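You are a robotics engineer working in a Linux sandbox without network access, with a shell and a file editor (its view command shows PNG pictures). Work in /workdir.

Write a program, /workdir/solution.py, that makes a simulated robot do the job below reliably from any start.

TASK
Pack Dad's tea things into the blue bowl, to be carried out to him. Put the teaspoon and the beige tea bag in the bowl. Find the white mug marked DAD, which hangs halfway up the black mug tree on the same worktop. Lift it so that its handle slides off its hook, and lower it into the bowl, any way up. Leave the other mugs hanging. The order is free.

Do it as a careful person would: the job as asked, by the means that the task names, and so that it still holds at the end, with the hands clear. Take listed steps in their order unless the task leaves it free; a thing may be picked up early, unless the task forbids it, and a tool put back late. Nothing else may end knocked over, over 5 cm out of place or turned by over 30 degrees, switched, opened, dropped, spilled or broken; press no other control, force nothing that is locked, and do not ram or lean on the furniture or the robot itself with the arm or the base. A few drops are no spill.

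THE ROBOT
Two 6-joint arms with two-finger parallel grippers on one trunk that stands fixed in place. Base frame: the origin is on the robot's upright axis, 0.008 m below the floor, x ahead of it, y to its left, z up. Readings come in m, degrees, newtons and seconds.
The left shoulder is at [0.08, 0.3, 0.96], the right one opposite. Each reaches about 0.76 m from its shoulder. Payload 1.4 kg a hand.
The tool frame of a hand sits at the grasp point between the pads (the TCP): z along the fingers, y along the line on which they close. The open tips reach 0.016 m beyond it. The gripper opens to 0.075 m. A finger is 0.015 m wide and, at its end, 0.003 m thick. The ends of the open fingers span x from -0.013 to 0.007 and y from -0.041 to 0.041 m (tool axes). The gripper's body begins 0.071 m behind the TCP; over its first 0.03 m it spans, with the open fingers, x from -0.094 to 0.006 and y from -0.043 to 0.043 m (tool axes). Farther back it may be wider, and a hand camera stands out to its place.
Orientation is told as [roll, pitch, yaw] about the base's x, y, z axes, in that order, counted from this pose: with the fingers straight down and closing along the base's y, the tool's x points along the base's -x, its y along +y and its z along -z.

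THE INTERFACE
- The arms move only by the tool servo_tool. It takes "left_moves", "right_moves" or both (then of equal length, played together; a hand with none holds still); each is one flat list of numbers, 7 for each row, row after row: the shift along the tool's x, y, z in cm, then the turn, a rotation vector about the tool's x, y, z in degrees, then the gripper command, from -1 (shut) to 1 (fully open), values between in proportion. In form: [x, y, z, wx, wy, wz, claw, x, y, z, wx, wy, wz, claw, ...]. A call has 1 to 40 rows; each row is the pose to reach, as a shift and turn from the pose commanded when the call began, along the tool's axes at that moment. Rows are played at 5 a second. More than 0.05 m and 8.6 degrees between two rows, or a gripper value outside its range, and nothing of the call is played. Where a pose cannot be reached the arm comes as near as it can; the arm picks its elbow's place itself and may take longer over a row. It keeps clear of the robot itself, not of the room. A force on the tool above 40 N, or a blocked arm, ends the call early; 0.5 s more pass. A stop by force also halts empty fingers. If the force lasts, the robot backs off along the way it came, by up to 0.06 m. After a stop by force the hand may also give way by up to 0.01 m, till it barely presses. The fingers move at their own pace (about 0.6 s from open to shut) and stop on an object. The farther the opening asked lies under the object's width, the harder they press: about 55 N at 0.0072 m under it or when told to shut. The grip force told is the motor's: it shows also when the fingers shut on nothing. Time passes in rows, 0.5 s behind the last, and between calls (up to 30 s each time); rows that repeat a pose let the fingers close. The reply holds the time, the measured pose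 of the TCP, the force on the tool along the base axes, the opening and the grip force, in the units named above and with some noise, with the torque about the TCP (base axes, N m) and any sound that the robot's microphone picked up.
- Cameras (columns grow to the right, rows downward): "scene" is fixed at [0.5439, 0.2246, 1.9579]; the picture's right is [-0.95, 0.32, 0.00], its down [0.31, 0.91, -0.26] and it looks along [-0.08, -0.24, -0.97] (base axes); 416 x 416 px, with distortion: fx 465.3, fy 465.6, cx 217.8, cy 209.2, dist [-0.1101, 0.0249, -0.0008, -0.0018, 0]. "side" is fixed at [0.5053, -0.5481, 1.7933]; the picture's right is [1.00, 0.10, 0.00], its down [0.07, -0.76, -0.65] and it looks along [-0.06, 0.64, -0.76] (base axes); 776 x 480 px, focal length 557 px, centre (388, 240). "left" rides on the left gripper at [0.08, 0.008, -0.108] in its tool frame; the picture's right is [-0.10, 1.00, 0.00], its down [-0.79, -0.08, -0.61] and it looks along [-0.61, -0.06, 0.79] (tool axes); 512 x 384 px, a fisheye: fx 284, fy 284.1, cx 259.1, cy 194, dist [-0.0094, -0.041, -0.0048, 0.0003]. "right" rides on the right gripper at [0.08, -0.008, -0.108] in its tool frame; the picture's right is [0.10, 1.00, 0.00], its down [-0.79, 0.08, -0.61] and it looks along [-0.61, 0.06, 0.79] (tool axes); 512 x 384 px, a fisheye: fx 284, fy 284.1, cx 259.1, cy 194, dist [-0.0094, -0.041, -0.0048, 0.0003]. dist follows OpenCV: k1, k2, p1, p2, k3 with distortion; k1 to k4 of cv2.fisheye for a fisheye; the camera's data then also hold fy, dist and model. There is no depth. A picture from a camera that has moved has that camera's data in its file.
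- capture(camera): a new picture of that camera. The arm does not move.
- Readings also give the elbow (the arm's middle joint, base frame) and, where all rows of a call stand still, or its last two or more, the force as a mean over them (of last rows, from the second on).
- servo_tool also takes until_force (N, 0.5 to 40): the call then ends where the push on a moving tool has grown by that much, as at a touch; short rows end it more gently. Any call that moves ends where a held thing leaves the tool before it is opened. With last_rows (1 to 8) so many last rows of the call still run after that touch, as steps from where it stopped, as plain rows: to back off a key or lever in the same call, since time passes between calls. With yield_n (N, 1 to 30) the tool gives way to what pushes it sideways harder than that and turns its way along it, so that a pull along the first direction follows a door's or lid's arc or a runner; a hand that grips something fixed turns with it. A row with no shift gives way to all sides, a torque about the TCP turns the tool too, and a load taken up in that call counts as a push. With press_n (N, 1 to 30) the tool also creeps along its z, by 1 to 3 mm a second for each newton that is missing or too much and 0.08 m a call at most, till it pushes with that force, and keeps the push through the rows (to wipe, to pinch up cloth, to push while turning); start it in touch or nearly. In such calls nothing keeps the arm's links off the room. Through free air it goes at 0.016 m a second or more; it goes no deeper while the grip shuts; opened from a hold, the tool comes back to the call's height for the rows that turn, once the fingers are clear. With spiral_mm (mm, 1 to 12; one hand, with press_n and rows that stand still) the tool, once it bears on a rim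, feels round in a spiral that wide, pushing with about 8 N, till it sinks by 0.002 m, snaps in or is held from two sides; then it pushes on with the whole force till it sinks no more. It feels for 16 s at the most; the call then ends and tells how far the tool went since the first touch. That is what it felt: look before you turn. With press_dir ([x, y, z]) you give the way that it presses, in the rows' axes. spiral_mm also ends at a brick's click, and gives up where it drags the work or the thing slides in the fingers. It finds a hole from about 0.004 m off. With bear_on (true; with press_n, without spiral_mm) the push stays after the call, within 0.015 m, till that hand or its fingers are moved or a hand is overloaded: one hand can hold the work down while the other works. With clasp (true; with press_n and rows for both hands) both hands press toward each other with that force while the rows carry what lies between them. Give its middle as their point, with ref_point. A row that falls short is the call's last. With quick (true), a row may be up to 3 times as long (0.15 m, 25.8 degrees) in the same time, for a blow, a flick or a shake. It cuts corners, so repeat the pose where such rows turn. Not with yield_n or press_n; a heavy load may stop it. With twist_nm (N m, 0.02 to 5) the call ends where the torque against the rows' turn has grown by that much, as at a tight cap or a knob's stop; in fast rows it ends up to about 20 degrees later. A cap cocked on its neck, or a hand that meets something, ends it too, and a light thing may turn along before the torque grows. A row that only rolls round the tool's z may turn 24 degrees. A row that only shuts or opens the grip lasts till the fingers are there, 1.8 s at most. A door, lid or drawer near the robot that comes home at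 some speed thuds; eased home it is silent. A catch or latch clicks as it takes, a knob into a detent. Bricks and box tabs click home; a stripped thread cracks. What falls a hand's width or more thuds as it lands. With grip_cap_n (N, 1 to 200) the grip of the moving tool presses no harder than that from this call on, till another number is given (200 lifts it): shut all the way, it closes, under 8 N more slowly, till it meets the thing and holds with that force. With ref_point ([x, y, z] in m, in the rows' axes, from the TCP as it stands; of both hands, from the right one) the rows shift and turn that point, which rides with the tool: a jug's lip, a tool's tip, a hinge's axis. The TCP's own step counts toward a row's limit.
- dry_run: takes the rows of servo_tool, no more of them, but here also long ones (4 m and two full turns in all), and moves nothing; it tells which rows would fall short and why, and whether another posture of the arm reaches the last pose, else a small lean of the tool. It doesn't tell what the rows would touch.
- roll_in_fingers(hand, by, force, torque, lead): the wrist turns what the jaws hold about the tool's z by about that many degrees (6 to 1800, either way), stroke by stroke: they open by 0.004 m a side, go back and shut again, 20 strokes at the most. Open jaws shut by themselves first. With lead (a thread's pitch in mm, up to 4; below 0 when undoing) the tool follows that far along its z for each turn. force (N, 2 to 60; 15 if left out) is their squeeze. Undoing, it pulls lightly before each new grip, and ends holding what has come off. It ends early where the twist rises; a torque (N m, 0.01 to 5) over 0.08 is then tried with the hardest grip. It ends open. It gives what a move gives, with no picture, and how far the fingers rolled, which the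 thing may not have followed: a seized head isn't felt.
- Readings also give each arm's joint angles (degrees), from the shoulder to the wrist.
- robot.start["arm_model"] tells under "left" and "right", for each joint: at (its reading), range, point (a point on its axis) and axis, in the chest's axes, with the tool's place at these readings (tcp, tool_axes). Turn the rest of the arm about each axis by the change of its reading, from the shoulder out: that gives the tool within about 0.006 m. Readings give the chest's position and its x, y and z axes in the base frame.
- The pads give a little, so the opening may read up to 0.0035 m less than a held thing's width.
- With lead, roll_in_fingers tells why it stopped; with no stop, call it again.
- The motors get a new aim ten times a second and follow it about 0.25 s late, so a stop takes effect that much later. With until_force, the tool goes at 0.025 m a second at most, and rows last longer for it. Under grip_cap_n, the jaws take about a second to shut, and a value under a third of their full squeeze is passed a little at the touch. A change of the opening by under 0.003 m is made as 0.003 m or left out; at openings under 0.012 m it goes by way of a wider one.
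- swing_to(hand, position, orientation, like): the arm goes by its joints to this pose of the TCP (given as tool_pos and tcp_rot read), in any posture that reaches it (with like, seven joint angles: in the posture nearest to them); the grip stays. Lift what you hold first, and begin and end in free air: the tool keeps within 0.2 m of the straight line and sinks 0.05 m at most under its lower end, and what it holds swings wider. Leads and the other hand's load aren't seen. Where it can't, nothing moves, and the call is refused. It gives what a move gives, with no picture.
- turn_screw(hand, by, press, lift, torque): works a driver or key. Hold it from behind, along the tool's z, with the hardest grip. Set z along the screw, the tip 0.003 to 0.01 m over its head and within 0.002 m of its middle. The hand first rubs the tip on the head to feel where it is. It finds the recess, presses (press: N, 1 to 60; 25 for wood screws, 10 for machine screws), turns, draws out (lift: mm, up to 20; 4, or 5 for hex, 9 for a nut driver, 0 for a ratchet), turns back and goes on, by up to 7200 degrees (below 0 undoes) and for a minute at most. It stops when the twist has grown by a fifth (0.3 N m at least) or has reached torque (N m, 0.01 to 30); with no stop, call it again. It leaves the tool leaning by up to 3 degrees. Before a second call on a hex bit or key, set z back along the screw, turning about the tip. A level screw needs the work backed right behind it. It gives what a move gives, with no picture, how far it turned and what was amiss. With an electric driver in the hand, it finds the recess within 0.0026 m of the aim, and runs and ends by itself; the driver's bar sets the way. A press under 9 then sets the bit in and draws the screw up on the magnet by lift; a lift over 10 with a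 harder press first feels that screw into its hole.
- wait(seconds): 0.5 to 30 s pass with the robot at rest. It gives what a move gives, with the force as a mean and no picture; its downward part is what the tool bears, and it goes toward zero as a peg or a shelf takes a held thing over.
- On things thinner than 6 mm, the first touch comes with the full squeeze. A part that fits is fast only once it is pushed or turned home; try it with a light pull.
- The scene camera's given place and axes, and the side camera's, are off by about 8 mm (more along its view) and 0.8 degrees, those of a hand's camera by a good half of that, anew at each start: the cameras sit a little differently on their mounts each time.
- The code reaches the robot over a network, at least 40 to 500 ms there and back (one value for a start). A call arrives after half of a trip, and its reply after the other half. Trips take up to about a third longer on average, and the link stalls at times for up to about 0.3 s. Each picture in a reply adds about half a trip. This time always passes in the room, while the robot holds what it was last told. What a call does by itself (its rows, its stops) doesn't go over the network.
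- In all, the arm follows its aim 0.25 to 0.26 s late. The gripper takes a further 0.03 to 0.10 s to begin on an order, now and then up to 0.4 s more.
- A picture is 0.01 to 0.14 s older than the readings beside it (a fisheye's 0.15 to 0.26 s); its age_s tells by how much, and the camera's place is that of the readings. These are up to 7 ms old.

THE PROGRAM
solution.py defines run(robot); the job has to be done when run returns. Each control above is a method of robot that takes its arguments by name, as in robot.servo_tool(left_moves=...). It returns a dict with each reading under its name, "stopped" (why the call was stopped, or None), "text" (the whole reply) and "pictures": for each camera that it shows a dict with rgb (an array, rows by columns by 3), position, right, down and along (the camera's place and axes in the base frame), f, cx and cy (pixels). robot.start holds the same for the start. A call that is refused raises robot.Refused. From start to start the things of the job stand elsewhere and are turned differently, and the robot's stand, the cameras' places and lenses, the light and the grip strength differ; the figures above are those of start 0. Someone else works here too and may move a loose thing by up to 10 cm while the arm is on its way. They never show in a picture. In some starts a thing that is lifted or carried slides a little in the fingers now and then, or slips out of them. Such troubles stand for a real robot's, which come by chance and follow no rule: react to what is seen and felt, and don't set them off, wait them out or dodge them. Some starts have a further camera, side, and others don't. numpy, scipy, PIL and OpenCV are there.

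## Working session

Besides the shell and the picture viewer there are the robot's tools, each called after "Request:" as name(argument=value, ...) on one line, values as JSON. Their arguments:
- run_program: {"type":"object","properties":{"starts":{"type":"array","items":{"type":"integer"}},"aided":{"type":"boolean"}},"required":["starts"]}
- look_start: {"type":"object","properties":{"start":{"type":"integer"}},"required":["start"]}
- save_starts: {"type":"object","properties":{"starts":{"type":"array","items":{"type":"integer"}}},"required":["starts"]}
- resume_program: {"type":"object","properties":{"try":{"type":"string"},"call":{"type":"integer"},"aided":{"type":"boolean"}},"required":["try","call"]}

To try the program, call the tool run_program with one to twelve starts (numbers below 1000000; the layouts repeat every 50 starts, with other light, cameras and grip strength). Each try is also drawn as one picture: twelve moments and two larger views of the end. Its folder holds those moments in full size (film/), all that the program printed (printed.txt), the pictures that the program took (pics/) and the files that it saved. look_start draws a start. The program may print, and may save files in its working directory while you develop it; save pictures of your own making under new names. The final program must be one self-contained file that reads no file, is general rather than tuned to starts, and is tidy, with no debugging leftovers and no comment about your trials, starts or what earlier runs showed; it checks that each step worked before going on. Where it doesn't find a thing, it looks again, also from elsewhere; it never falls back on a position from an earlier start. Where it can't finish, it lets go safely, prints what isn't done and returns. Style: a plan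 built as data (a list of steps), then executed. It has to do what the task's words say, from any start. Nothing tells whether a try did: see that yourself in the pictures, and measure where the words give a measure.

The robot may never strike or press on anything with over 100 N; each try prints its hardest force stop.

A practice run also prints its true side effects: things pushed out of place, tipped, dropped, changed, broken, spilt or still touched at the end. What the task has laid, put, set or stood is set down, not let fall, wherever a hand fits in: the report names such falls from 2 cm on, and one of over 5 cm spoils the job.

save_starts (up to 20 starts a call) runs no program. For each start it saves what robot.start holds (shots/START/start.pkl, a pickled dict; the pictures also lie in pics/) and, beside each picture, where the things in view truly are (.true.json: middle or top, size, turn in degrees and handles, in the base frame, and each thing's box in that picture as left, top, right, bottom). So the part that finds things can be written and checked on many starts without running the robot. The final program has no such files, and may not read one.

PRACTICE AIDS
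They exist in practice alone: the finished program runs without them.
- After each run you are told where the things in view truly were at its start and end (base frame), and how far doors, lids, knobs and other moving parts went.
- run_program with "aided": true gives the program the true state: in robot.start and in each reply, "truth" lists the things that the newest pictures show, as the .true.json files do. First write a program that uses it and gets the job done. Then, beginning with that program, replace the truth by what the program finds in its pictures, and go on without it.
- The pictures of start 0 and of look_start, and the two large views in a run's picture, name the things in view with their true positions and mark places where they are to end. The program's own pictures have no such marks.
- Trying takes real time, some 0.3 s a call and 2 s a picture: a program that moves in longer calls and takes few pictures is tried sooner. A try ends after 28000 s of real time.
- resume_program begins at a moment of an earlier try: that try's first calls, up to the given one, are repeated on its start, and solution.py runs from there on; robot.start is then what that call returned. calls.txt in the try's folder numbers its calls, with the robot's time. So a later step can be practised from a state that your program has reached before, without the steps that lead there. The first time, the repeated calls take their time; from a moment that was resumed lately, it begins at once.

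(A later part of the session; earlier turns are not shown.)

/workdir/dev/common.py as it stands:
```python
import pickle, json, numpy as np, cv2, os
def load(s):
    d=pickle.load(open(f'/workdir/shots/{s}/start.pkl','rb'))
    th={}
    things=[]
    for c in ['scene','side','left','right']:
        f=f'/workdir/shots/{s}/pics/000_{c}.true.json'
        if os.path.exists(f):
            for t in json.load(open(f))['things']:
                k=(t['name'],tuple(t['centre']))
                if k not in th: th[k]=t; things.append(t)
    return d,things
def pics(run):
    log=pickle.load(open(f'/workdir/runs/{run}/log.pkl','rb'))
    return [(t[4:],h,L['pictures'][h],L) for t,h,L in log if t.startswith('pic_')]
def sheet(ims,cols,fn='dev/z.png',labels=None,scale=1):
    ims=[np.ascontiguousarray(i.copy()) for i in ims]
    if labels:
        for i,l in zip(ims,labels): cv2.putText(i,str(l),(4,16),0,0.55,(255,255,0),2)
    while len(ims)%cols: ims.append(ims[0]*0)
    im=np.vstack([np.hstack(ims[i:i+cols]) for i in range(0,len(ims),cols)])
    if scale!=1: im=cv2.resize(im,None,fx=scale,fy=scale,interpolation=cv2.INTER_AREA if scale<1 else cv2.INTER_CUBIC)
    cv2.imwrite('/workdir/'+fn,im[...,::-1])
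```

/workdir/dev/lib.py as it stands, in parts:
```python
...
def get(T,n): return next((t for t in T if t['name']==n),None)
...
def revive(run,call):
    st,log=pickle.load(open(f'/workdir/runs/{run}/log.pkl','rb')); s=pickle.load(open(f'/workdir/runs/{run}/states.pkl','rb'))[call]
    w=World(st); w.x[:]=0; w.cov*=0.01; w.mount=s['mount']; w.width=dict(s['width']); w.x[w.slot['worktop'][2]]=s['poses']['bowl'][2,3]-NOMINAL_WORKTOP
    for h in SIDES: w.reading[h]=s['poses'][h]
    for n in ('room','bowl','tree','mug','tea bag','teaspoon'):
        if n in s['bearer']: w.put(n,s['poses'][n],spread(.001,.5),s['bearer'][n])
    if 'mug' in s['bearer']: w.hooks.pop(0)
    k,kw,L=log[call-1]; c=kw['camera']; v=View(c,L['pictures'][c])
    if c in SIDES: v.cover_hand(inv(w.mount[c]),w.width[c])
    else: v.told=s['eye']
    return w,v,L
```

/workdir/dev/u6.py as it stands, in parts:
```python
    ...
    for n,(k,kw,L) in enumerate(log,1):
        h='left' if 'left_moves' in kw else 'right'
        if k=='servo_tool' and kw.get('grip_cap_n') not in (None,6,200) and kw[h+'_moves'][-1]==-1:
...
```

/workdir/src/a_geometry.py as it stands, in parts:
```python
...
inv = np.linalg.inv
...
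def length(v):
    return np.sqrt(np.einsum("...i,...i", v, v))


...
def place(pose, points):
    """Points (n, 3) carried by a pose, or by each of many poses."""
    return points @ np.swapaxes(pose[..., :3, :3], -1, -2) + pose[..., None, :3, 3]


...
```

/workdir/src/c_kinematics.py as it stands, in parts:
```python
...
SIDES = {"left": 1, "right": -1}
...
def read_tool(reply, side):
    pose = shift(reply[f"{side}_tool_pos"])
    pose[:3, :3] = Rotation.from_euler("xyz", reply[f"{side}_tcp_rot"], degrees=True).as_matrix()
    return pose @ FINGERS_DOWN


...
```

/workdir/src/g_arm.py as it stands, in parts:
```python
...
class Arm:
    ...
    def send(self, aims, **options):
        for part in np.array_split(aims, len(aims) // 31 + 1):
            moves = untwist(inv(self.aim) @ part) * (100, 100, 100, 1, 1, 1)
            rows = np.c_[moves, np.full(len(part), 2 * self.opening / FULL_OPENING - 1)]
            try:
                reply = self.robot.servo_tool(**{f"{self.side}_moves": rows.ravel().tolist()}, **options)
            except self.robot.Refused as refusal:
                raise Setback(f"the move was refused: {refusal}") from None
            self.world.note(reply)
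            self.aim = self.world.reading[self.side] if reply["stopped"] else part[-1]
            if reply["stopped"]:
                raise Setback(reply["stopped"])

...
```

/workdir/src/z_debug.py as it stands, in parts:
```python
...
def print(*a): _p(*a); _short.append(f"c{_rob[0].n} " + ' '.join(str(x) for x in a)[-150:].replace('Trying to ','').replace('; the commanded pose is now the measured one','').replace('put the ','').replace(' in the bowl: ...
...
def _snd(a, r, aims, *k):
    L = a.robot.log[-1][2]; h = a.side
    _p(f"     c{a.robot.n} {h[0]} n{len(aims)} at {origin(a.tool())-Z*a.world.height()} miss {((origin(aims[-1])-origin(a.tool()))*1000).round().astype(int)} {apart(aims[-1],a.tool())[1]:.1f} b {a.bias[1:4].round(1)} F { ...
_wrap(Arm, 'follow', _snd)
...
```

Request:
run_program(starts=[22,5], aided=true)

```text
start 22: the program ran to its end; ended at 378 s after 209 calls; force stops 0; side effects: none; picture: runs/018_start22/film.png
truly, at the start (base frame, m): teaspoon middle [0.649, -0.1, 0.923], turned 111.0 degrees; cereal bowl middle [0.642, 0.08, 0.95], turned -89.0 degrees; tea bag middle [0.567, 0.209, 0.923], turned -116.0 degrees; mug middle [0.773, 0.203, 1.11], turned 166.0 degrees; microwave stop button middle [0.686, -0.391, 0.966], slid to -0.0 (shut 0.0, open 0.002); microwave start button middle [0.686, -0.435, 0.966], slid to -0.0 (shut 0.0, open 0.002); microwave time dial middle [0.677, -0.413, 1.068], turned to 0.0 degrees (shut 0.0, open 330.0); microwave door middle [0.699, -0.173, 1.063], turned to 0.0 degrees (shut 0.0, open 100.0); bakeware cupboard door middle [0.548, -0.498, 0.518], turned to 0.0 degrees (shut 0.0, open 108.0); mug middle [0.822, 0.258, 0.995], turned 111.0 degrees
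truly, at the end (base frame, m): teaspoon middle [0.649, -0.1, 0.923], turned 111.0 degrees; cereal bowl middle [0.642, 0.08, 0.95], turned -89.0 degrees; tea bag middle [0.566, 0.209, 0.923], turned -117.0 degrees; mug middle [0.773, 0.203, 1.11], turned 166.0 degrees; mug middle [0.8, 0.12, 0.995], turned -129.0 degrees; mug middle [0.822, 0.258, 0.995], turned 111.0 degrees; mug tree middle [0.85, 0.183, 1.126], turned -89.0 degrees; mug middle [0.92, 0.224, 1.11], turned 31.0 degrees; mug middle [0.88, 0.108, 1.195], turned -69.0 degrees; microwave door middle [0.699, -0.173, 1.063], turned to 0.0 degrees (shut 0.0, open 100.0); microwave time dial middle [0.677, -0.413, 1.068], turned to 0.0 degrees (shut 0.0, open 330.0)
truly, parts that move: microwave stop button slides from 0 (shut) to 2 (open) mm: -0 at the start, -0 to -0 on the way, -0 at the end; microwave start button slides from 0 (shut) to 2 (open) mm: -0 at the start, -0 to -0 on the way, -0 at the end; microwave time dial turns from 0 (shut) to 330 (open) degrees: 0 at the start, 0 to 0 on the way, 0 at the end; microwave door turns from 0 (shut) to 100 (open) degrees: 0 at the start, 0 to 0 on the way, 0 at the end; bakeware cupboard door turns from 0 (shut) to 108 (open) degrees: 0 at the start, 0 to 0 on the way, 0 at the end
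c29 3 -1  stopped in row 6 (left hand): the held thing left the tool
c68 6 held [-6 -2 21]t0w46.6 [-3  0 25]t7w46.6
c112 12 held [-4 -1 21]t1w42.5 [-2  1 24]t3w42.5
c155 3 held [-5 -2 21]t1w48.1 [-5  0 21]t1w48.1
c199 6 held [-5  0 20]t1w47.4 [-2  1 23]t5w47.4
chg0.00 gap-0 gap-0 gap5 gap-0 gap5 gap0 gap1 gap0 gap4

start 5: the program ran to its end; ended at 466 s after 225 calls; force stops 0; side effects: tea bag was dropped, not set down; tea bag was let fall 6 cm into its place; picture: runs/018_start5/film.png
truly, at the start (base frame, m): teaspoon middle [0.513, -0.127, 0.917], turned 170.0 degrees; cereal bowl middle [0.505, 0.034, 0.944], turned 12.0 degrees; tea bag middle [0.615, 0.182, 0.917], turned -143.0 degrees; mug middle [0.673, 0.142, 1.104], turned 158.0 degrees; microwave stop button middle [0.559, -0.475, 0.96], slid to -0.0 (shut 0.0, open 0.002); microwave start button middle [0.554, -0.518, 0.96], slid to -0.0 (shut 0.0, open 0.002); microwave door middle [0.601, -0.26, 1.057], turned to 0.0 degrees (shut 0.0, open 100.0); microwave time dial middle [0.547, -0.495, 1.062], turned to 0.0 degrees (shut 0.0, open 330.0); mug middle [0.729, 0.19, 0.989], turned 103.0 degrees; mug middle [0.689, 0.057, 0.989], turned -137.0 degrees; mug tree middle [0.747, 0.112, 1.121], turned -97.0 degrees
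truly, at the end (base frame, m): teaspoon middle [0.513, -0.127, 0.917], turned 170.0 degrees; cereal bowl middle [0.505, 0.034, 0.944], turned 12.0 degrees; tea bag middle [0.615, 0.197, 0.917], turned -146.0 degrees; mug middle [0.673, 0.142, 1.104], turned 158.0 degrees; mug middle [0.729, 0.19, 0.989], turned 103.0 degrees; mug middle [0.689, 0.057, 0.989], turned -137.0 degrees; mug tree middle [0.747, 0.112, 1.121], turned -97.0 degrees; mug middle [0.822, 0.144, 1.104], turned 23.0 degrees; mug middle [0.766, 0.033, 1.189], turned -77.0 degrees; microwave door middle [0.601, -0.26, 1.057], turned to 0.0 degrees (shut 0.0, open 100.0); microwave time dial middle [0.547, -0.495, 1.062], turned to 0.0 degrees (shut 0.0, open 330.0); microwave stop button middle [0.559, -0.475, 0.96], slid to -0.0 (shut 0.0, open 0.002); microwave start button middle [0.554, -0.518, 0.96], slid to -0.0 (shut 0.0, open 0.002)
truly, parts that move: microwave stop button slides from 0 (shut) to 2 (open) mm: -0 at the start, -0 to -0 on the way, -0 at the end; microwave start button slides from 0 (shut) to 2 (open) mm: -0 at the start, -0 to -0 on the way, -0 at the end; microwave door turns from 0 (shut) to 100 (open) degrees: 0 at the start, 0 to 0 on the way, 0 at the end; microwave time dial turns from 0 (shut) to 330 (open) degrees: 0 at the start, 0 to 0 on the way, 0 at the end; microwave turntable turns from 0 (shut) to 90 (open) degrees: 0 at the start, 0 to 0 on the way, 0 at the end
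c45 3 held [-4 -7 23]t1w48.5 [ 1 -4 25]t7w48.5
c88 6 held [-3 -7 22]t1w44.1 [-2 -5 20]t1w44.1
c134 12 held [-4 -6 23]t1w40.9 [-3 -4 21]t0w40.9
c178 3 held [-3 -5 23]t1w47.9 [-2 -4 24]t4w47.9
c221 6 6 [-2 -7 22]t1w45.4 stopped in row 5 (left hand): the held thing left the tool
chg0.00 gap-0 gap-0 gap1 gap1 gap-0 gap0 gap1 gap3 gap-1
```

```bash
cd /workdir/dev && cat > u12.py <<'E'
from lib import *
for run in sys.argv[1:]:
    st,log=pickle.load(open(f'/workdir/runs/{run}/log.pkl','rb')); ref=None; s=''
    for i,(k,kw,L) in enumerate(log):
        t=get(L.get('truth') or [],'tea bag'); h='left' if 'left_moves' in kw else 'right'
        if k!='servo_tool' or not t: continue
        if L[h+'_width']<.052 and L[h+'_gripper_force']>1:
            T=read_tool(L,h); p=place(inv(T),np.array([t['centre']]))[0]
            if ref is None: ref=p; s=f"c{i+1} g{L[h+'_gripper_force']:.0f}:"
            d=T[:3,:3]@(p-ref); s+=f" {d[2]*1000:.0f}/{t['tilt']}".replace('-0/','0/')
        elif ref is not None: print(s); ref=None
    if ref is not None: print(s)
E
python3 u12.py 018_start22 018_start5; python3 u12.py $(cd ../runs; ls -d 016* 017*) | cut -c1-100
```

```text
c27 g2: 0/0 0/0
c31 g25: 0/0 0/0
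c50 g5: 0/0 0/0 0/0 -2/8 1/0 -2/9 0/0 -2/9 1/0 -6/7 -4/4 -7/6 -4/4 -6/6 -4/4 -7/6 -4/4 -6/6 -5/7 -5/7 -6/7 -7/10 -7/5 -6/1 -6/0 -6/0 -5/0 -5/0
c94 g9: 0/0 0/0 0/1 -2/9 0/1 -3/8 -1/1 -2/8 -4/3 -6/7 -4/3 -6/7 -4/3 -6/7 -4/3 -5/7 -4/3 -6/7 -4/3 -4/3 -4/3 -3/3 -4/0 -4/0 -4/0 -4/0 -4/0
c137 g4: 0/0 0/0 0/1 -2/9 1/1 -1/9 0/1 -2/9 0/1 -2/9 1/1 -1/9 0/0 -1/9 0/1 -2/9 0/0 -1/9 0/1 0/1 0/1 1/1 0/1 0/0 0/0 0/0 0/0
c181 g4: 0/1 0/1 1/1 -2/9 1/2 -1/8 1/1 -1/9 1/1 -1/8 1/1 -1/9 1/2 -2/8 -4/5 -5/7 -3/4 -5/5 -3/5 -4/5 -4/5 -3/5 -3/1 -4/1 -3/1 -3/1 -2/0
c26 g3: 0/0 0/0 -1/1 -1/1 -2/10 0/1 -3/10 -4/4 -5/9 -4/4 -5/8 -4/4 -5/9 -3/4 -5/8 -4/4 -6/9 -4/4 -7/8 -6/7 -7/7 -7/7 -6/7 -6/7 -6/3 -5/0 -3/0 -1/0 -1/0
c70 g5: 0/0 0/0 0/1 -1/10 0/0 0/11 0/1 0/10 1/0 -1/11 1/1 -1/10 1/1 -1/11 1/1 -1/11 1/0 0/11 1/1 1/1 1/1 0/1 1/1 0/1 0/1 -1/1 0/1 0/0 0/0
c115 g6: 0/0 0/0 0/0 -1/1 -2/10 -1/1 -2/11 0/1 -2/10 0/1 -2/11 0/1 -2/10 0/1 -2/11 0/1 -1/11 -1/1 -2/11 -1/0 -1/1 -1/1 -1/1 0/1 -1/1 0/1 0/0 -1/0
c159 g3: 0/0 0/0 0/0 0/1 -1/9 0/1 -1/11 1/1 0/10 0/1 -1/11 1/1 -1/10 1/1 -1/11 1/1 -1/10 0/0 -3/9 -1/4 -2/4 -2/4 -2/4 -2/4 -3/4 -2/4 -2/1 -2/0 -1/0
c205 g4: 0/0 0/0 -1/1 -2/10 0/1 -2/11 -1/1 -1/11 -1/1 -2/11 0/1 -2/11 -1/1 -5/11 -4/1 -5/11
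c222 g16: 0/0 0/0
c25 g6: 0/0 0/1 -3/2 -4/2 -4/3 -4/2
c61 g31: 0/0 -44/0 -44/0 -11/0 -12/0 -10/0 -4/0 -3/0 -2/0 -1/0
c90 g30: 0/0 -37/0 -42/0 -44/0 -43/0 -42/0 -42/0 -84/0 -77/0 -78/0 -82/0 -74/0 -77/0 -45/0 -36/0 -16
c124 g50: 0/0 -1/0 -20/0 -109/0 -111/0 -103/0 -159/0 -160/0 -163/0 -121/0 -120/0 -114/0 -112/0 -111/
c26 g6: 0/0 -2/1 -2/20 -3/20 -1/21 -2/20 -3/20 -3/20 -2/21
c60 g30: 0/0 -41/0 56/0 66/0 51/0 58/0 97/0 115/0
c87 g59: 0/0 -3/0 -25/0 -109/0 -109/0 -12/0 -11/0 -1/0 -5/0 36/0 40/0 41/0 42/0 47/0 51/0 54/0 54/0 
c26 g5: 0/0
c28 g9: 0/0
c47 g3: 0/0
c63 g4: 0/0 0/1 -3/9 -2/10 -3/10 -9/5 -9/6 -9/3
c95 g30: 0/0 -44/0 -72/0 -73/0 -21/0 -31/0 -9/0
c121 g52: 0/0 -2/0 -27/0 -109/0 -107/0 -137/0 -150/0 -108/0 -102/0 -99/0 -98/0 -97/0 -96/0 -95/0 -95
c27 g5: 0/0 0/1 4/10 2/11 3/11 3/11
c56 g32: 0/0 -41/0 -61/0 -13/0 -20/0 -15/0 -25/0 15/0 33/0
c84 g53: 0/0 -2/0 -21/0 -24/0 -112/0 -109/0 -240/0 -177/0 -1/0 -9/0 -9/0 29/0 35/0 37/0 40/0 44/0 47
c26 g5: 0/0 0/0
c86 g1: 0/180
c183 g39: 0/180
c208 g30: 0/180 -46/180 -118/180 -121/180 -118/180 -117/180 -116/180 -113/180 -108/180 -75/180 -71/1
c244 g51: 0/180 -2/180 -20/180 -114/180 -108/180 24/180 28/180 27/180 70/180 73/180 75/180 79/180 81
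c26 g4: 0/0 -2/1 -2/1
c44 g6: 0/0 -1/1 -2/10 -3/10 -3/10 -3/9 -4/10 -3/10
c75 g31: 0/0 -40/0 -47/0 -83/0 -89/0 -48/0 -25/0
c109 g58: 0/0 -2/0 -20/0 -28/0 -115/0 -104/0 19/0 18/0 20/0 61/0 65/0 67/0 69/0 70/0 72/0 74/0 76/0 
c27 g5: 0/0 -1/1 -1/1 0/11 0/11 -1/10 -1/10 0/10 -1/9
c60 g32: 0/0 -50/0 -46/0 -39/0 0/0 13/0
c83 g53: 0/0 -1/0 -22/0 -110/0 -108/0 -6/0 -13/0 29/0 29/0 32/0 34/0 36/0 39/0 43/0 46/0 49/0 52/0 5
c28 g4: 0/0 -2/0 -5/20 -7/20 -5/20 -5/20 -5/21
c65 g28: 0/0 -48/0 -143/0 8/0 7/0 50/0 47/0 69/0
c94 g57: 0/0 -2/0 -19/0 -111/0 -106/0 -123/0 22/0 33/0 36/0 19/0 35/0 21/0 30/0 74/0 73/0 76/0 78/0 
c27 g5: 0/0 0/0 -1/2 0/10
c33 g8: 0/0 0/0
c58 g5: 0/1 0/1 4/1 2/1 3/1 1/7 2/7 2/7 2/7 2/8 2/8 2/9 2/10 2/8 2/9 2/9
c100 g27: 0/0 0/0 -44/0 -162/0
c128 g37: 0/0 0/0 -52/0 -52/0 -22/0 -16/0 -16/0 -12/0 -9/0 -6/0 -2/0 1/0 0/0 0/0 1/0
c163 g46: 0/0 0/0 -58/0 -79/0 -78/0 -78/0 -54/0 -52/1 -51/1 -51/1 -50/1 -49/1 -49/1 -73/0 -75/0 -103
c249 g27: 0/38 8/43
c257 g27: 0/43 0/43
c266 g27: 0/44 0/44 -46/0 -10/20
c26 g5: 0/0 0/0 0/1
c31 g40: 0/4 0/4
c61 g6: 0/2 0/2 0/3 -2/3 -2/2 -2/3 -2/3 -1/2 -1/3 -1/3
c95 g40: 0/0 0/0
c116 g30: 0/0 0/0 -43/0 -51/0 -45/0 -45/0
c143 g30: 0/0 0/0 -27/3 -28/3 -50/0 -43/0 -140/0 -144/0 -141/0 -139/0 -102/0 -99/0 -75/0
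c180 g51: 0/0 0/0 -6/0 -29/0 -36/0 -25/0 -109/0 -102/0 24/0 32/0 72/0 74/0 75/0 79/0 82/0 86/0 88/0 
c27 g5: 0/0 0/0 -2/1 0/10
c33 g16: 0/0 0/0
c65 g5: 0/1 0/1 0/1 -1/5 -2/5 -2/5 -1/6 -1/6
c96 g33: 0/0 0/0 -39/0 -42/0 -76/0 -97/0
c105 g14: 0/0 0/0
c127 g38: 0/0 0/0 -59/0 -53/0 -53/0 -14/0 -4/0
c154 g53: 0/0 0/0 -2/0 -24/0 -110/0 -109/0 19/0 14/0 55/0 57/0 59/0 61/0 63/0 66/0 69/0 70/0 73/0
c27 g5: 0/0 0/0 -1/1 -2/21
c33 g28: 0/0 0/0
c56 g6: 0/1 0/1 -1/1 0/5 -1/4 -2/6 -1/6 0/6
c86 g30: 0/0 0/0 -48/0 -182/0
c93 g16: 0/0 0/0
c120 g30: 0/0 0/0
c189 g58: 0/0 0/0 -3/0 -29/0 -22/0 -107/0 -104/0 11/0 25/0 26/0 60/0 63/0 62/0 62/0 61/0 62/0 62/0 6
```

```bash
cd /workdir/dev && cat > u13.py <<'E'
from lib import *
for d in sorted(sum([glob.glob(f'/workdir/runs/{a}*') for a in sys.argv[1:]],[])):
    try: st,log=pickle.load(open(d+'/log.pkl','rb'))
    except Exception: continue
    last={}
    for i,(k,kw,L) in enumerate(log):
        for n in('cereal bowl','tea bag','teaspoon','mug tree'):
            t=get(L.get('truth') or [],n)
            if not t: continue
            p=np.array(t['centre'])
            if n in last:
                q,j,y=last[n]
                if length((p-q)[:2])>.012 and abs(p[2]-q[2])<.002 and t['foot_top_z'][0]<get(st['truth'],'cereal bowl')['foot_top_z'][0]+.003:
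                    h=min(SIDES,key=lambda h:length(L[h+'_tool_pos']-q))
                    print(d[-11:],n,f"c{j+1}-{i+1} by {length(p-q)*1000:.0f} dyaw {t['yaw']-y:.0f} tcp",((log[j][2][h+'_tool_pos']-q)*1000).round(),((L[h+'_tool_pos']-q)*1000).round(),'grip',L[h+'_gripper_force'])
            last[n]=(p,i,t['yaw'])
E
python3 u13.py 01 | grep -v 017_start12
```

```text
Traceback (most recent call last):
  File "/workdir/dev/u13.py", line 15, in <module>
    print(d[-11:],n,f"c{j+1}-{i+1} by {length(p-q)*1000:.0f} dyaw {t['yaw']-y:.0f} tcp",((log[j][2][h+'_tool_pos']-q)*1000).round(),((L[h+'_tool_pos']-q)*1000).round(),'grip',L[h+'_gripper_force'])
                                                                                          ~~~~~~~~~^^^^^^^^^^^^^^^
KeyError: 'left_tool_pos'
```

```bash
cd /workdir && ls && cat mk && wc -l src/* && cat src/h_job.py
```

```text
dev
mk
pics
runs
shots
solution.py
src
start0
#!/bin/bash
cd /workdir; if [ "$1" = final ]; then cat src/[a-y]_*.py > solution.py; else cat src/[a-z]_*.py > solution.py; fi; python3 -m py_compile solution.py && rm -rf __pycache__
  128 src/a_geometry.py
  165 src/b_shapes.py
   75 src/c_kinematics.py
  143 src/d_vision.py
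  246 src/e_world.py
  246 src/f_planning.py
  117 src/g_arm.py
  384 src/h_job.py
   89 src/z_debug.py
 1593 total
# ----------------------------------------------------------------------------------- the job

LOOSE, HELD, PACKED = "loose", "held", "packed"
PUSH = {"tea bag": 0.004, "teaspoon": 0.008}
WEIGHT = {"tea bag": 0.0, "teaspoon": 0.0, "mug": 3.0}
GRIP_FORCE = {"tea bag": 6, "teaspoon": 30, "mug": 200}
HELD_WIDTH = {"tea bag": (0.03, 0.062), "teaspoon": (0.0025, 0.043), "mug": (0.004, 0.022)}
MUG_AT_REST = [np.eye(4), along(Z, MUG_HEIGHT) @ about(X, 180),
               *(along(Z, 0.0393) @ about(X, 88.4) @ about(Z, roll) @ shift(-MUG_MIDDLE) for roll in (-29, -151))]
POSTURES = {"bowl": np.eye(4)[None], "room": about(Z, np.arange(-60, 61, 3)),
            "tea bag": about(Z, np.arange(0, 90, 15)), "teaspoon": about(Z, np.arange(0, 360, 6)),
            "mug": np.vstack([about(Z, np.arange(0, 360, 12)) @ pose for pose in MUG_AT_REST])}
SPOON_IN_BOWL = along(Z, 0.042) @ POSTURES["teaspoon"] @ about(Y, 28)
PARKED = np.array([-15.0, -40, 95, 75, 0, 0])
LETTERING = np.array([0, MUG_RADIUS, 0.043])


def strokes(image):
    """What is left of a picture without its broad shading."""
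    return image - cv2.GaussianBlur(image, (0, 0), 5, sigmaY=0.1)


def likeness_to_dad(world, view, mug):
    """How well the side of a mug, unrolled, matches the word DAD; 0 where it cannot be read."""
    around, up = np.meshgrid(np.radians(np.arange(122, 58, -0.75)), np.arange(0.03, 0.057, 0.0005))
    points = place(mug, np.stack([0.0393 * np.cos(around), 0.0393 * np.sin(around), up], -1))
    eye = world.eye(view)
    probes = points[13:42:14, 18:67:12].reshape(-1, 3) + 0.003 * mug[:3, 1]
    ray = origin(eye) - probes.mean(0)
    pixel = length(ray) / view.focal[0]
    if (pixel > 0.0015 or unit(ray) @ mug[:3, 1] < 0.5 or not view.shows(place(inv(eye), probes)).all()
            or not world.in_sight(origin(eye), probes, [view.camera]).all()):
        return 0.0
    word = np.zeros((120, 300), np.uint8)
    cv2.putText(word, "DAD", (20, 95), cv2.FONT_HERSHEY_COMPLEX, 3, 255, 4)
    left, top, width, height = cv2.boundingRect(word)
    patch = strokes(sample(view.image.mean(2), view.pixels(place(inv(eye), points))))
    best = 0.0
    for span in range(46, 60, 2):
        letters = cv2.resize(word[top:top + height, left:left + width], (span, 27), interpolation=cv2.INTER_AREA)
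        letters = strokes(cv2.GaussianBlur(np.pad(letters, 5).astype(np.float32), (0, 0), pixel / 0.0007))
        best = max(best, cv2.matchTemplate(-patch, letters, cv2.TM_CCOEFF_NORMED).max())
    return best


class Job:
    def __init__(self, robot):
        self.robot = robot
        self.world = World(robot.start)
        self.arms = {side: Arm(robot, self.world, side) for side in SIDES}
        self.fixed_cameras = [camera for camera in ("scene", "side") if camera in robot.start["pictures"]]
        self.viewpoints = []                        # where the hands' cameras have searched from
        self.likeness = np.zeros(len(HOOKS))        # of each mug's lettering to DAD
        self.holds = {name: [] for name in SKIN}    # the grips tried so far
        self.inside = self.contents = None          # how the bowl's inside looked last, and after the last packing
        self.arm = self.grip = self.gripped = None  # the arm at work, its grip and the pose that this is for
        self.way_back = []                          # the poses by which the held thing came

    def state(self, name):
        bearer = self.world.bearer.get(name)
        return HELD if bearer in SIDES else PACKED if bearer == "bowl" else LOOSE

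    # Looking

    def on_worktop(self, poses):
        """Whether a thing could lie at each pose."""
        points = origin(poses) * (1, 1, 0) + (self.world.height() + 0.012) * Z
        spot = place(inv(self.world.pose("room")), points)
        return (spot[..., 0] > 0) & (spot[..., 1] < 0) & (self.world.distance(points, [*SIDES, "worktop", *SKIN]) > 0.002)

    def search(self, view, name):
        """Look for a thing wherever it may have got to."""
        world = self.world
        bowl = origin(world.pose("bowl"))
        if name == "bowl":
            return world.search(view, name, POSTURES[name], bowl, 0.15)
        if self.state(name) == PACKED:
            return name == "teaspoon" and world.search(view, name, SPOON_IN_BOWL, bowl, 0.05, doubt=IN_BOWL, bearer="bowl")
        middle = origin(world.pose("room") @ shift((0.12, -0.33, 0)))
        return world.search(view, name, POSTURES[name], middle, 0.36, self.on_worktop)

    def picture(self, camera):
        return self.world.view(camera, self.robot.capture(camera=camera)["pictures"][camera])

    def study(self, view, wanted):
        """Bring the model up to date; tell whether the wanted thing shows (True), is gone (False) or neither."""
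        world = self.world
        results = {name: world.track(view, name) for name in world.things
                   if name in world.bearer and (name != "tea bag" or self.state(name) == LOOSE)}
        if results["bowl"] is False or (wanted == "bowl" and not results["bowl"]):
            results["bowl"] = self.search(view, "bowl") or results["bowl"]
        if wanted in SKIN and self.state(wanted) != HELD and not results.get(wanted):
            results[wanted] = self.search(view, wanted) or results.get(wanted)
        if results["tree"] and len(world.hooks) == len(HOOKS):
            for i in HALFWAY_HOOKS:
                self.likeness[i] = max(self.likeness[i], likeness_to_dad(world, view, world.pose("tree") @ HOOKS[i]))
        return results.get(wanted)

    def look(self, camera, wanted=None):
        return self.study(self.picture(camera), wanted)

    def look_at(self, target, facing, wanted=None, sides=SIDES, margin=0.04):
        """Take a free hand's camera to a new place from which it sees the target, and look."""
        free = [side for side in sides if not self.world.borne_by(side)]
        options = {side: choose_viewpoint(self.world, side, target, unit(facing), self.viewpoints, margin) for side in free}
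        side = min(options, key=lambda s: options[s][1])
        if options[side][0] is None:
            return None
        self.arms[side].opening = FULL_OPENING
        self.viewpoints.append(origin(options[side][0] @ self.world.mount[side]))
        self.arms[side].travel(options[side][0])
        return self.look(side, wanted)

    def park(self, *sides):
        """Take hands back from the worktop, their cameras on the things."""
        for side in sides:
            tool = links(side, PARKED * (SIDES[side], 1, 1, 1, 1, 1))[-1]
            if apart(self.arms[side].tool(), tool)[0] > 0.03 and not self.world.borne_by(side):
                self.arms[side].travel(tool)

    def find_bowl(self):
        if not (any(self.look(camera, "bowl") for camera in [*self.fixed_cameras, *SIDES])
                or self.look_at(origin(self.world.pose("bowl")), Z, "bowl")):
            raise Setback("the bowl is not to be seen")

    def bowl_has_more(self):
        """Whether the bowl's inside, seen from above, has changed since the last packing."""
        self.park(*SIDES)
        view = self.picture("scene")
        if not self.study(view, "bowl"):
            self.find_bowl()
        ticks = np.linspace(-0.06, 0.06, 49)
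        mouth = block(ticks, ticks, [BOWL_HEIGHT]).reshape(49, 49, 3)
        inside = sample(view.image, view.pixels(place(inv(self.world.eye(view)), mouth + origin(self.world.pose("bowl")))))
        inside = inside[length(mouth[..., :2]) < 0.06]
        self.inside = inside / np.percentile(inside, 85, axis=0)
        if self.contents is None:
            self.contents = self.inside
        return np.mean(np.abs(self.inside - self.contents).max(1) > 0.1) > 0.04

    # Actions

    def find_worktop(self, _):
        """Find the bowl, the worktop's corner and the mug tree from above."""
        world = self.world

        def around_bowl(poses):
            x, y = np.moveaxis(place(inv(poses), origin(world.pose("bowl"))[None])[..., 0, :2], -1, 0)
            return (x > 0.02) & (x < 0.3) & (y < -0.02) & (y > -0.5)

        for camera in self.fixed_cameras:
            view = self.picture(camera)
            if (world.search(view, "bowl", POSTURES["bowl"], 0.55 * X, 0.45)
                    and world.search(view, "room", POSTURES["room"], origin(world.pose("bowl")), 0.45, around_bowl)):
                nook = world.pose("room") @ shift((0.31, -0.13, 0))
                if not world.search(view, "tree", [about(Z, heading(nook))], origin(nook), 0.12):
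                    world.put("tree", nook, spread((0.025, 0.035, 0.0004), (0.3, 0.3, 2)))
                for name in ("tea bag", "teaspoon"):
                    self.search(view, name)
                return
        raise Setback("the bowl and the worktop are not to be seen")

    def survey(self, _):
        """Look at the worktop with both hands, which also shows the errors of their joints."""
        room = self.world.pose("room")
        for side in SIDES:
            self.park(side)
            self.look(side)
        seen = []
        for side in SIDES:
            seen.append(self.look_at(origin(room @ shift((0.16, -0.17, 0.08))), 0.5 * Z - room[:3, 0], "tree", [side], 0.07))
            self.park(side)
        if not any(seen):
            raise Setback("the mug tree is not to be seen")
        self.bowl_has_more()

    def read_mugs(self, name):
        """Read the mugs that hang halfway up the tree."""
        world = self.world
        if len(world.hooks) < len(HOOKS):
            return
        for hook in (*HALFWAY_HOOKS[:1] * 3, *HALFWAY_HOOKS[1:]):
            if self.likeness.max() < 0.55:
                mug = world.pose("tree") @ HOOKS[hook]
                self.look_at(place(mug, LETTERING)[0], mug[:3, 1])
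        if self.likeness.max() < 0.46:
            raise Setback("no mug marked DAD is to be seen")
        self.hook = world.hooks.pop(self.likeness.argmax())
        world.put(name, world.pose("tree") @ self.hook, spread(0.0015, (0.7, 0.7, 1.5)), "tree")

    def locate(self, name):
        """See the thing anew: first from above, then with the hands from ever other places."""
        world = self.world
        self.park(*SIDES)
        if any(self.look(camera, name) for camera in [*self.fixed_cameras, *SIDES]):
            return
        if self.holds[name] and self.bowl_has_more():
            print(f"The {name} has fallen into the bowl")
            world.put(name, world.pose("bowl") @ along(Z, 0.015), spread(0.01, 15), "bowl")
            return
        spots = [place(world.pose(name), MIDDLE[name])[0]] * 2 if name in world.bearer else []
        for spot in [*spots, *place(world.pose("room"), block([0.15], (-0.15, -0.45, -0.3, -0.05), [0]))]:
            if self.look_at(spot, Z, name):
                return
        raise Setback(f"the {name} is not to be seen")

    def aim_anew(self, name):
        """Look with the gripping hand, and carry the grip along with the thing."""
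        if self.look(self.arm.side, name) is False:
            raise Setback(f"the {name} is no longer where it was")
        pose, grip = self.world.pose(name), self.grip
        distance, angle = apart(self.gripped, pose)
        change, self.gripped = pose @ inv(self.gripped), pose
        self.grip = grip._replace(at=change @ grip.at, hover=change @ grip.hover, way_out=change @ grip.way_out)
        cost = crowding(self.world, self.arm.side, self.grip.at[None], grip.opening, (name, "worktop"))
        if distance > 0.015 or angle > 8 or not np.isfinite(cost):
            raise Setback(f"the {name} lies otherwise than the grip was planned for")

    def reach(self, name):
        """Choose a grip and bring the open fingers round the thing, looking on the way."""
        side, self.grip = choose_grip(self.world, name, self.holds[name])
        self.gripped = self.world.pose(name)
        self.park(*SIDES.keys() - {side})
        arm = self.arm = self.arms[side]
        arm.opening = self.grip.opening
        arm.travel(self.grip.hover, stop_short=0.06)
        self.aim_anew(name)
        arm.travel(self.grip.hover)
        self.aim_anew(name)
        if name == "mug":
            arm.glide(self.grip.at @ along(Z, -0.03), step=0.008, within=0.003)
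            self.aim_anew(name)
            arm.glide(self.grip.at, step=0.006, within=0.002)
        else:
            arm.glide(along(Z, 0.012) @ self.grip.at, step=0.008, within=0.003)
            self.aim_anew(name)
            arm.lower(self.grip.at, doubt=0.005, push=PUSH[name])

    def still_holds(self, name):
        low, high = HELD_WIDTH[name]
        return low < self.world.width[self.arm.side] < high

    def check_hold(self, name):
        if not self.still_holds(name):
            raise Setback(f"the {name} is not in the fingers")

    def take(self, name):
        """Shut the fingers and lift the thing free."""
        world, arm = self.world, self.arm
        self.holds[name].append(self.grip.hold)
        arm.jaws(0, GRIP_FORCE[name])
        self.check_hold(name)
        pose = arm.tool() @ self.grip.hold
        skew = apart(self.gripped, pose)[1]     # which the jaws may not have taken out
        world.put(name, pose, spread((0.003, 0.003 + skew / 2500, 0.003), (3, 3, 3 + skew / 2)), arm.side)
        self.way_back = [self.grip.at]
        arm.weight_at = place(self.grip.hold, MIDDLE[name])[0]
        arm.bear(WEIGHT[name])
        for pose in self.grip.way_out:
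            arm.glide(pose, within=0.005)
            self.check_hold(name)
            if name == "mug" and self.look(arm.side, "tree") is False:
                raise Setback("the mug tree has moved")
            if name == "teaspoon" and self.look(arm.side, name) is False and len(self.holds[name]) < 4:
                raise Setback("the teaspoon has turned in the fingers")
            self.way_back.append(pose)

    def set_down(self, name):
        """Carry the thing to the bowl, lower it in and let go."""
        world, arm = self.world, self.arm
        self.find_bowl()
        for _ in range(4):
            goal, _ = choose_placing(world, arm.side, name, inv(arm.tool()) @ world.pose(name), world.width[arm.side])
            if goal is None:
                raise Setback(f"found no way to set the {name} down in the bowl")
            above = along(Z, OVER_RIM) @ goal
            distance, angle = apart(arm.tool(), above)
            if distance < 0.012 and angle < 12:
                break
            arm.travel(above)
            self.check_hold(name)
            world.loosen(name, spread(0.002, 2))
            if not self.look(arm.side, "bowl"):
                self.find_bowl()
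        bowl = origin(world.pose("bowl"))
        arm.glide(above, within=0.003)
        arm.glide(along(Z, 0.025) @ goal, step=0.008, within=0.003)
        if self.look(arm.side, "bowl") is False or length(origin(world.pose("bowl")) - bowl) > 0.012:
            raise Setback("the bowl has moved")
        if name != "mug":
            arm.glide(along(Z, 0.001) @ goal, step=0.005)
        elif arm.lower(goal, doubt=0.025) > 0.03:
            raise Setback("the mug does not go into the bowl")
        self.check_hold(name)
        self.let_go(name, "bowl")

    def let_go(self, name, bearer):
        self.arm.bear(0.0)
        self.world.put(name, self.world.pose(name), spread(0.008, 10), bearer)
        self.arm.jaws(min(self.world.width[self.arm.side] + SLACK, FULL_OPENING), GRIP_FORCE[name])
        self.arm.glide(choose_retreat(self.world, self.arm.side, 0.07))

    def put_back(self, name):
        """Leave the held thing where it was taken."""
        arm = self.arm
        if len(self.way_back) > len(self.grip.way_out):
            arm.travel(self.way_back[-1])
        for pose in self.way_back[:0:-1]:
            arm.glide(pose, within=0.005)
        arm.glide(along(Z, 0.012) @ self.way_back[0], step=0.008)
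        arm.lower(self.way_back[0], doubt=0.01)
        self.let_go(name, "worktop")

    def confirm(self, name):
        """See from above that the thing has arrived."""
        if not self.bowl_has_more():
            self.world.forget(name)
            raise Setback(f"the {name} does not show in the bowl")
        self.contents = self.inside
        self.look("scene", name)

    def withdraw(self, _):
        self.park(*SIDES)
        self.look("scene")

    def recover(self, name):
        """After a setback, find out what the hand holds and get it into free air."""
        world, arm = self.world, self.arm
        if arm is None:
            return
        if self.state(name) == HELD:
            arm.jaws(0, GRIP_FORCE[name])
            if not self.still_holds(name):
                world.forget(name)
                arm.weight = 0.0
            elif len(self.way_back) <= len(self.grip.way_out):
                self.put_back(name)
            else:
                arm.glide(choose_retreat(world, arm.side, 0.05))
                return
        arm.jaws(arm.opening or self.grip.opening)
        if world.distance(origin(arm.tool())[None], SIDES)[0] < 0.06:
            arm.glide(choose_retreat(world, arm.side, 0.06))


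# Each action of a step is done if the step's thing is in the state beside it.
Step = namedtuple("Step", "goal thing actions")
PACKING = [(LOOSE, Job.locate), (LOOSE, Job.reach), (LOOSE, Job.take), (HELD, Job.set_down), (PACKED, Job.confirm)]
PLAN = [
    Step("find the bowl and the mug tree", None, [(LOOSE, Job.find_worktop), (LOOSE, Job.survey)]),
    Step("put the tea bag in the bowl", "tea bag", PACKING),
    Step("put the teaspoon in the bowl", "teaspoon", PACKING),
    Step("lower the mug marked DAD into the bowl", "mug", [(LOOSE, Job.read_mugs), *PACKING]),
    Step("take the hands clear", None, [(LOOSE, Job.withdraw)]),
]
ATTEMPTS = 10


def succeeds(job, step, actions):
    try:
        for state, action in actions:
            if job.state(step.thing) == state:
                action(job, step.thing)
    except Setback as setback:
        print(f"Trying to {step.goal}: {setback}")
        return False
    return True


def carry_out(job, step):
    job.arm, job.viewpoints = None, []
    for _ in range(ATTEMPTS):
        if succeeds(job, step, step.actions):
            return True
        succeeds(job, step, [(job.state(step.thing), Job.recover)])
    succeeds(job, step, [(HELD, Job.put_back)])
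    return False


def run(robot):
    job = Job(robot)
    undone = [step for step in PLAN[1:] if not carry_out(job, step)] if carry_out(job, PLAN[0]) else PLAN
    for step in undone:
        print(f"Not done: {step.goal}")
```

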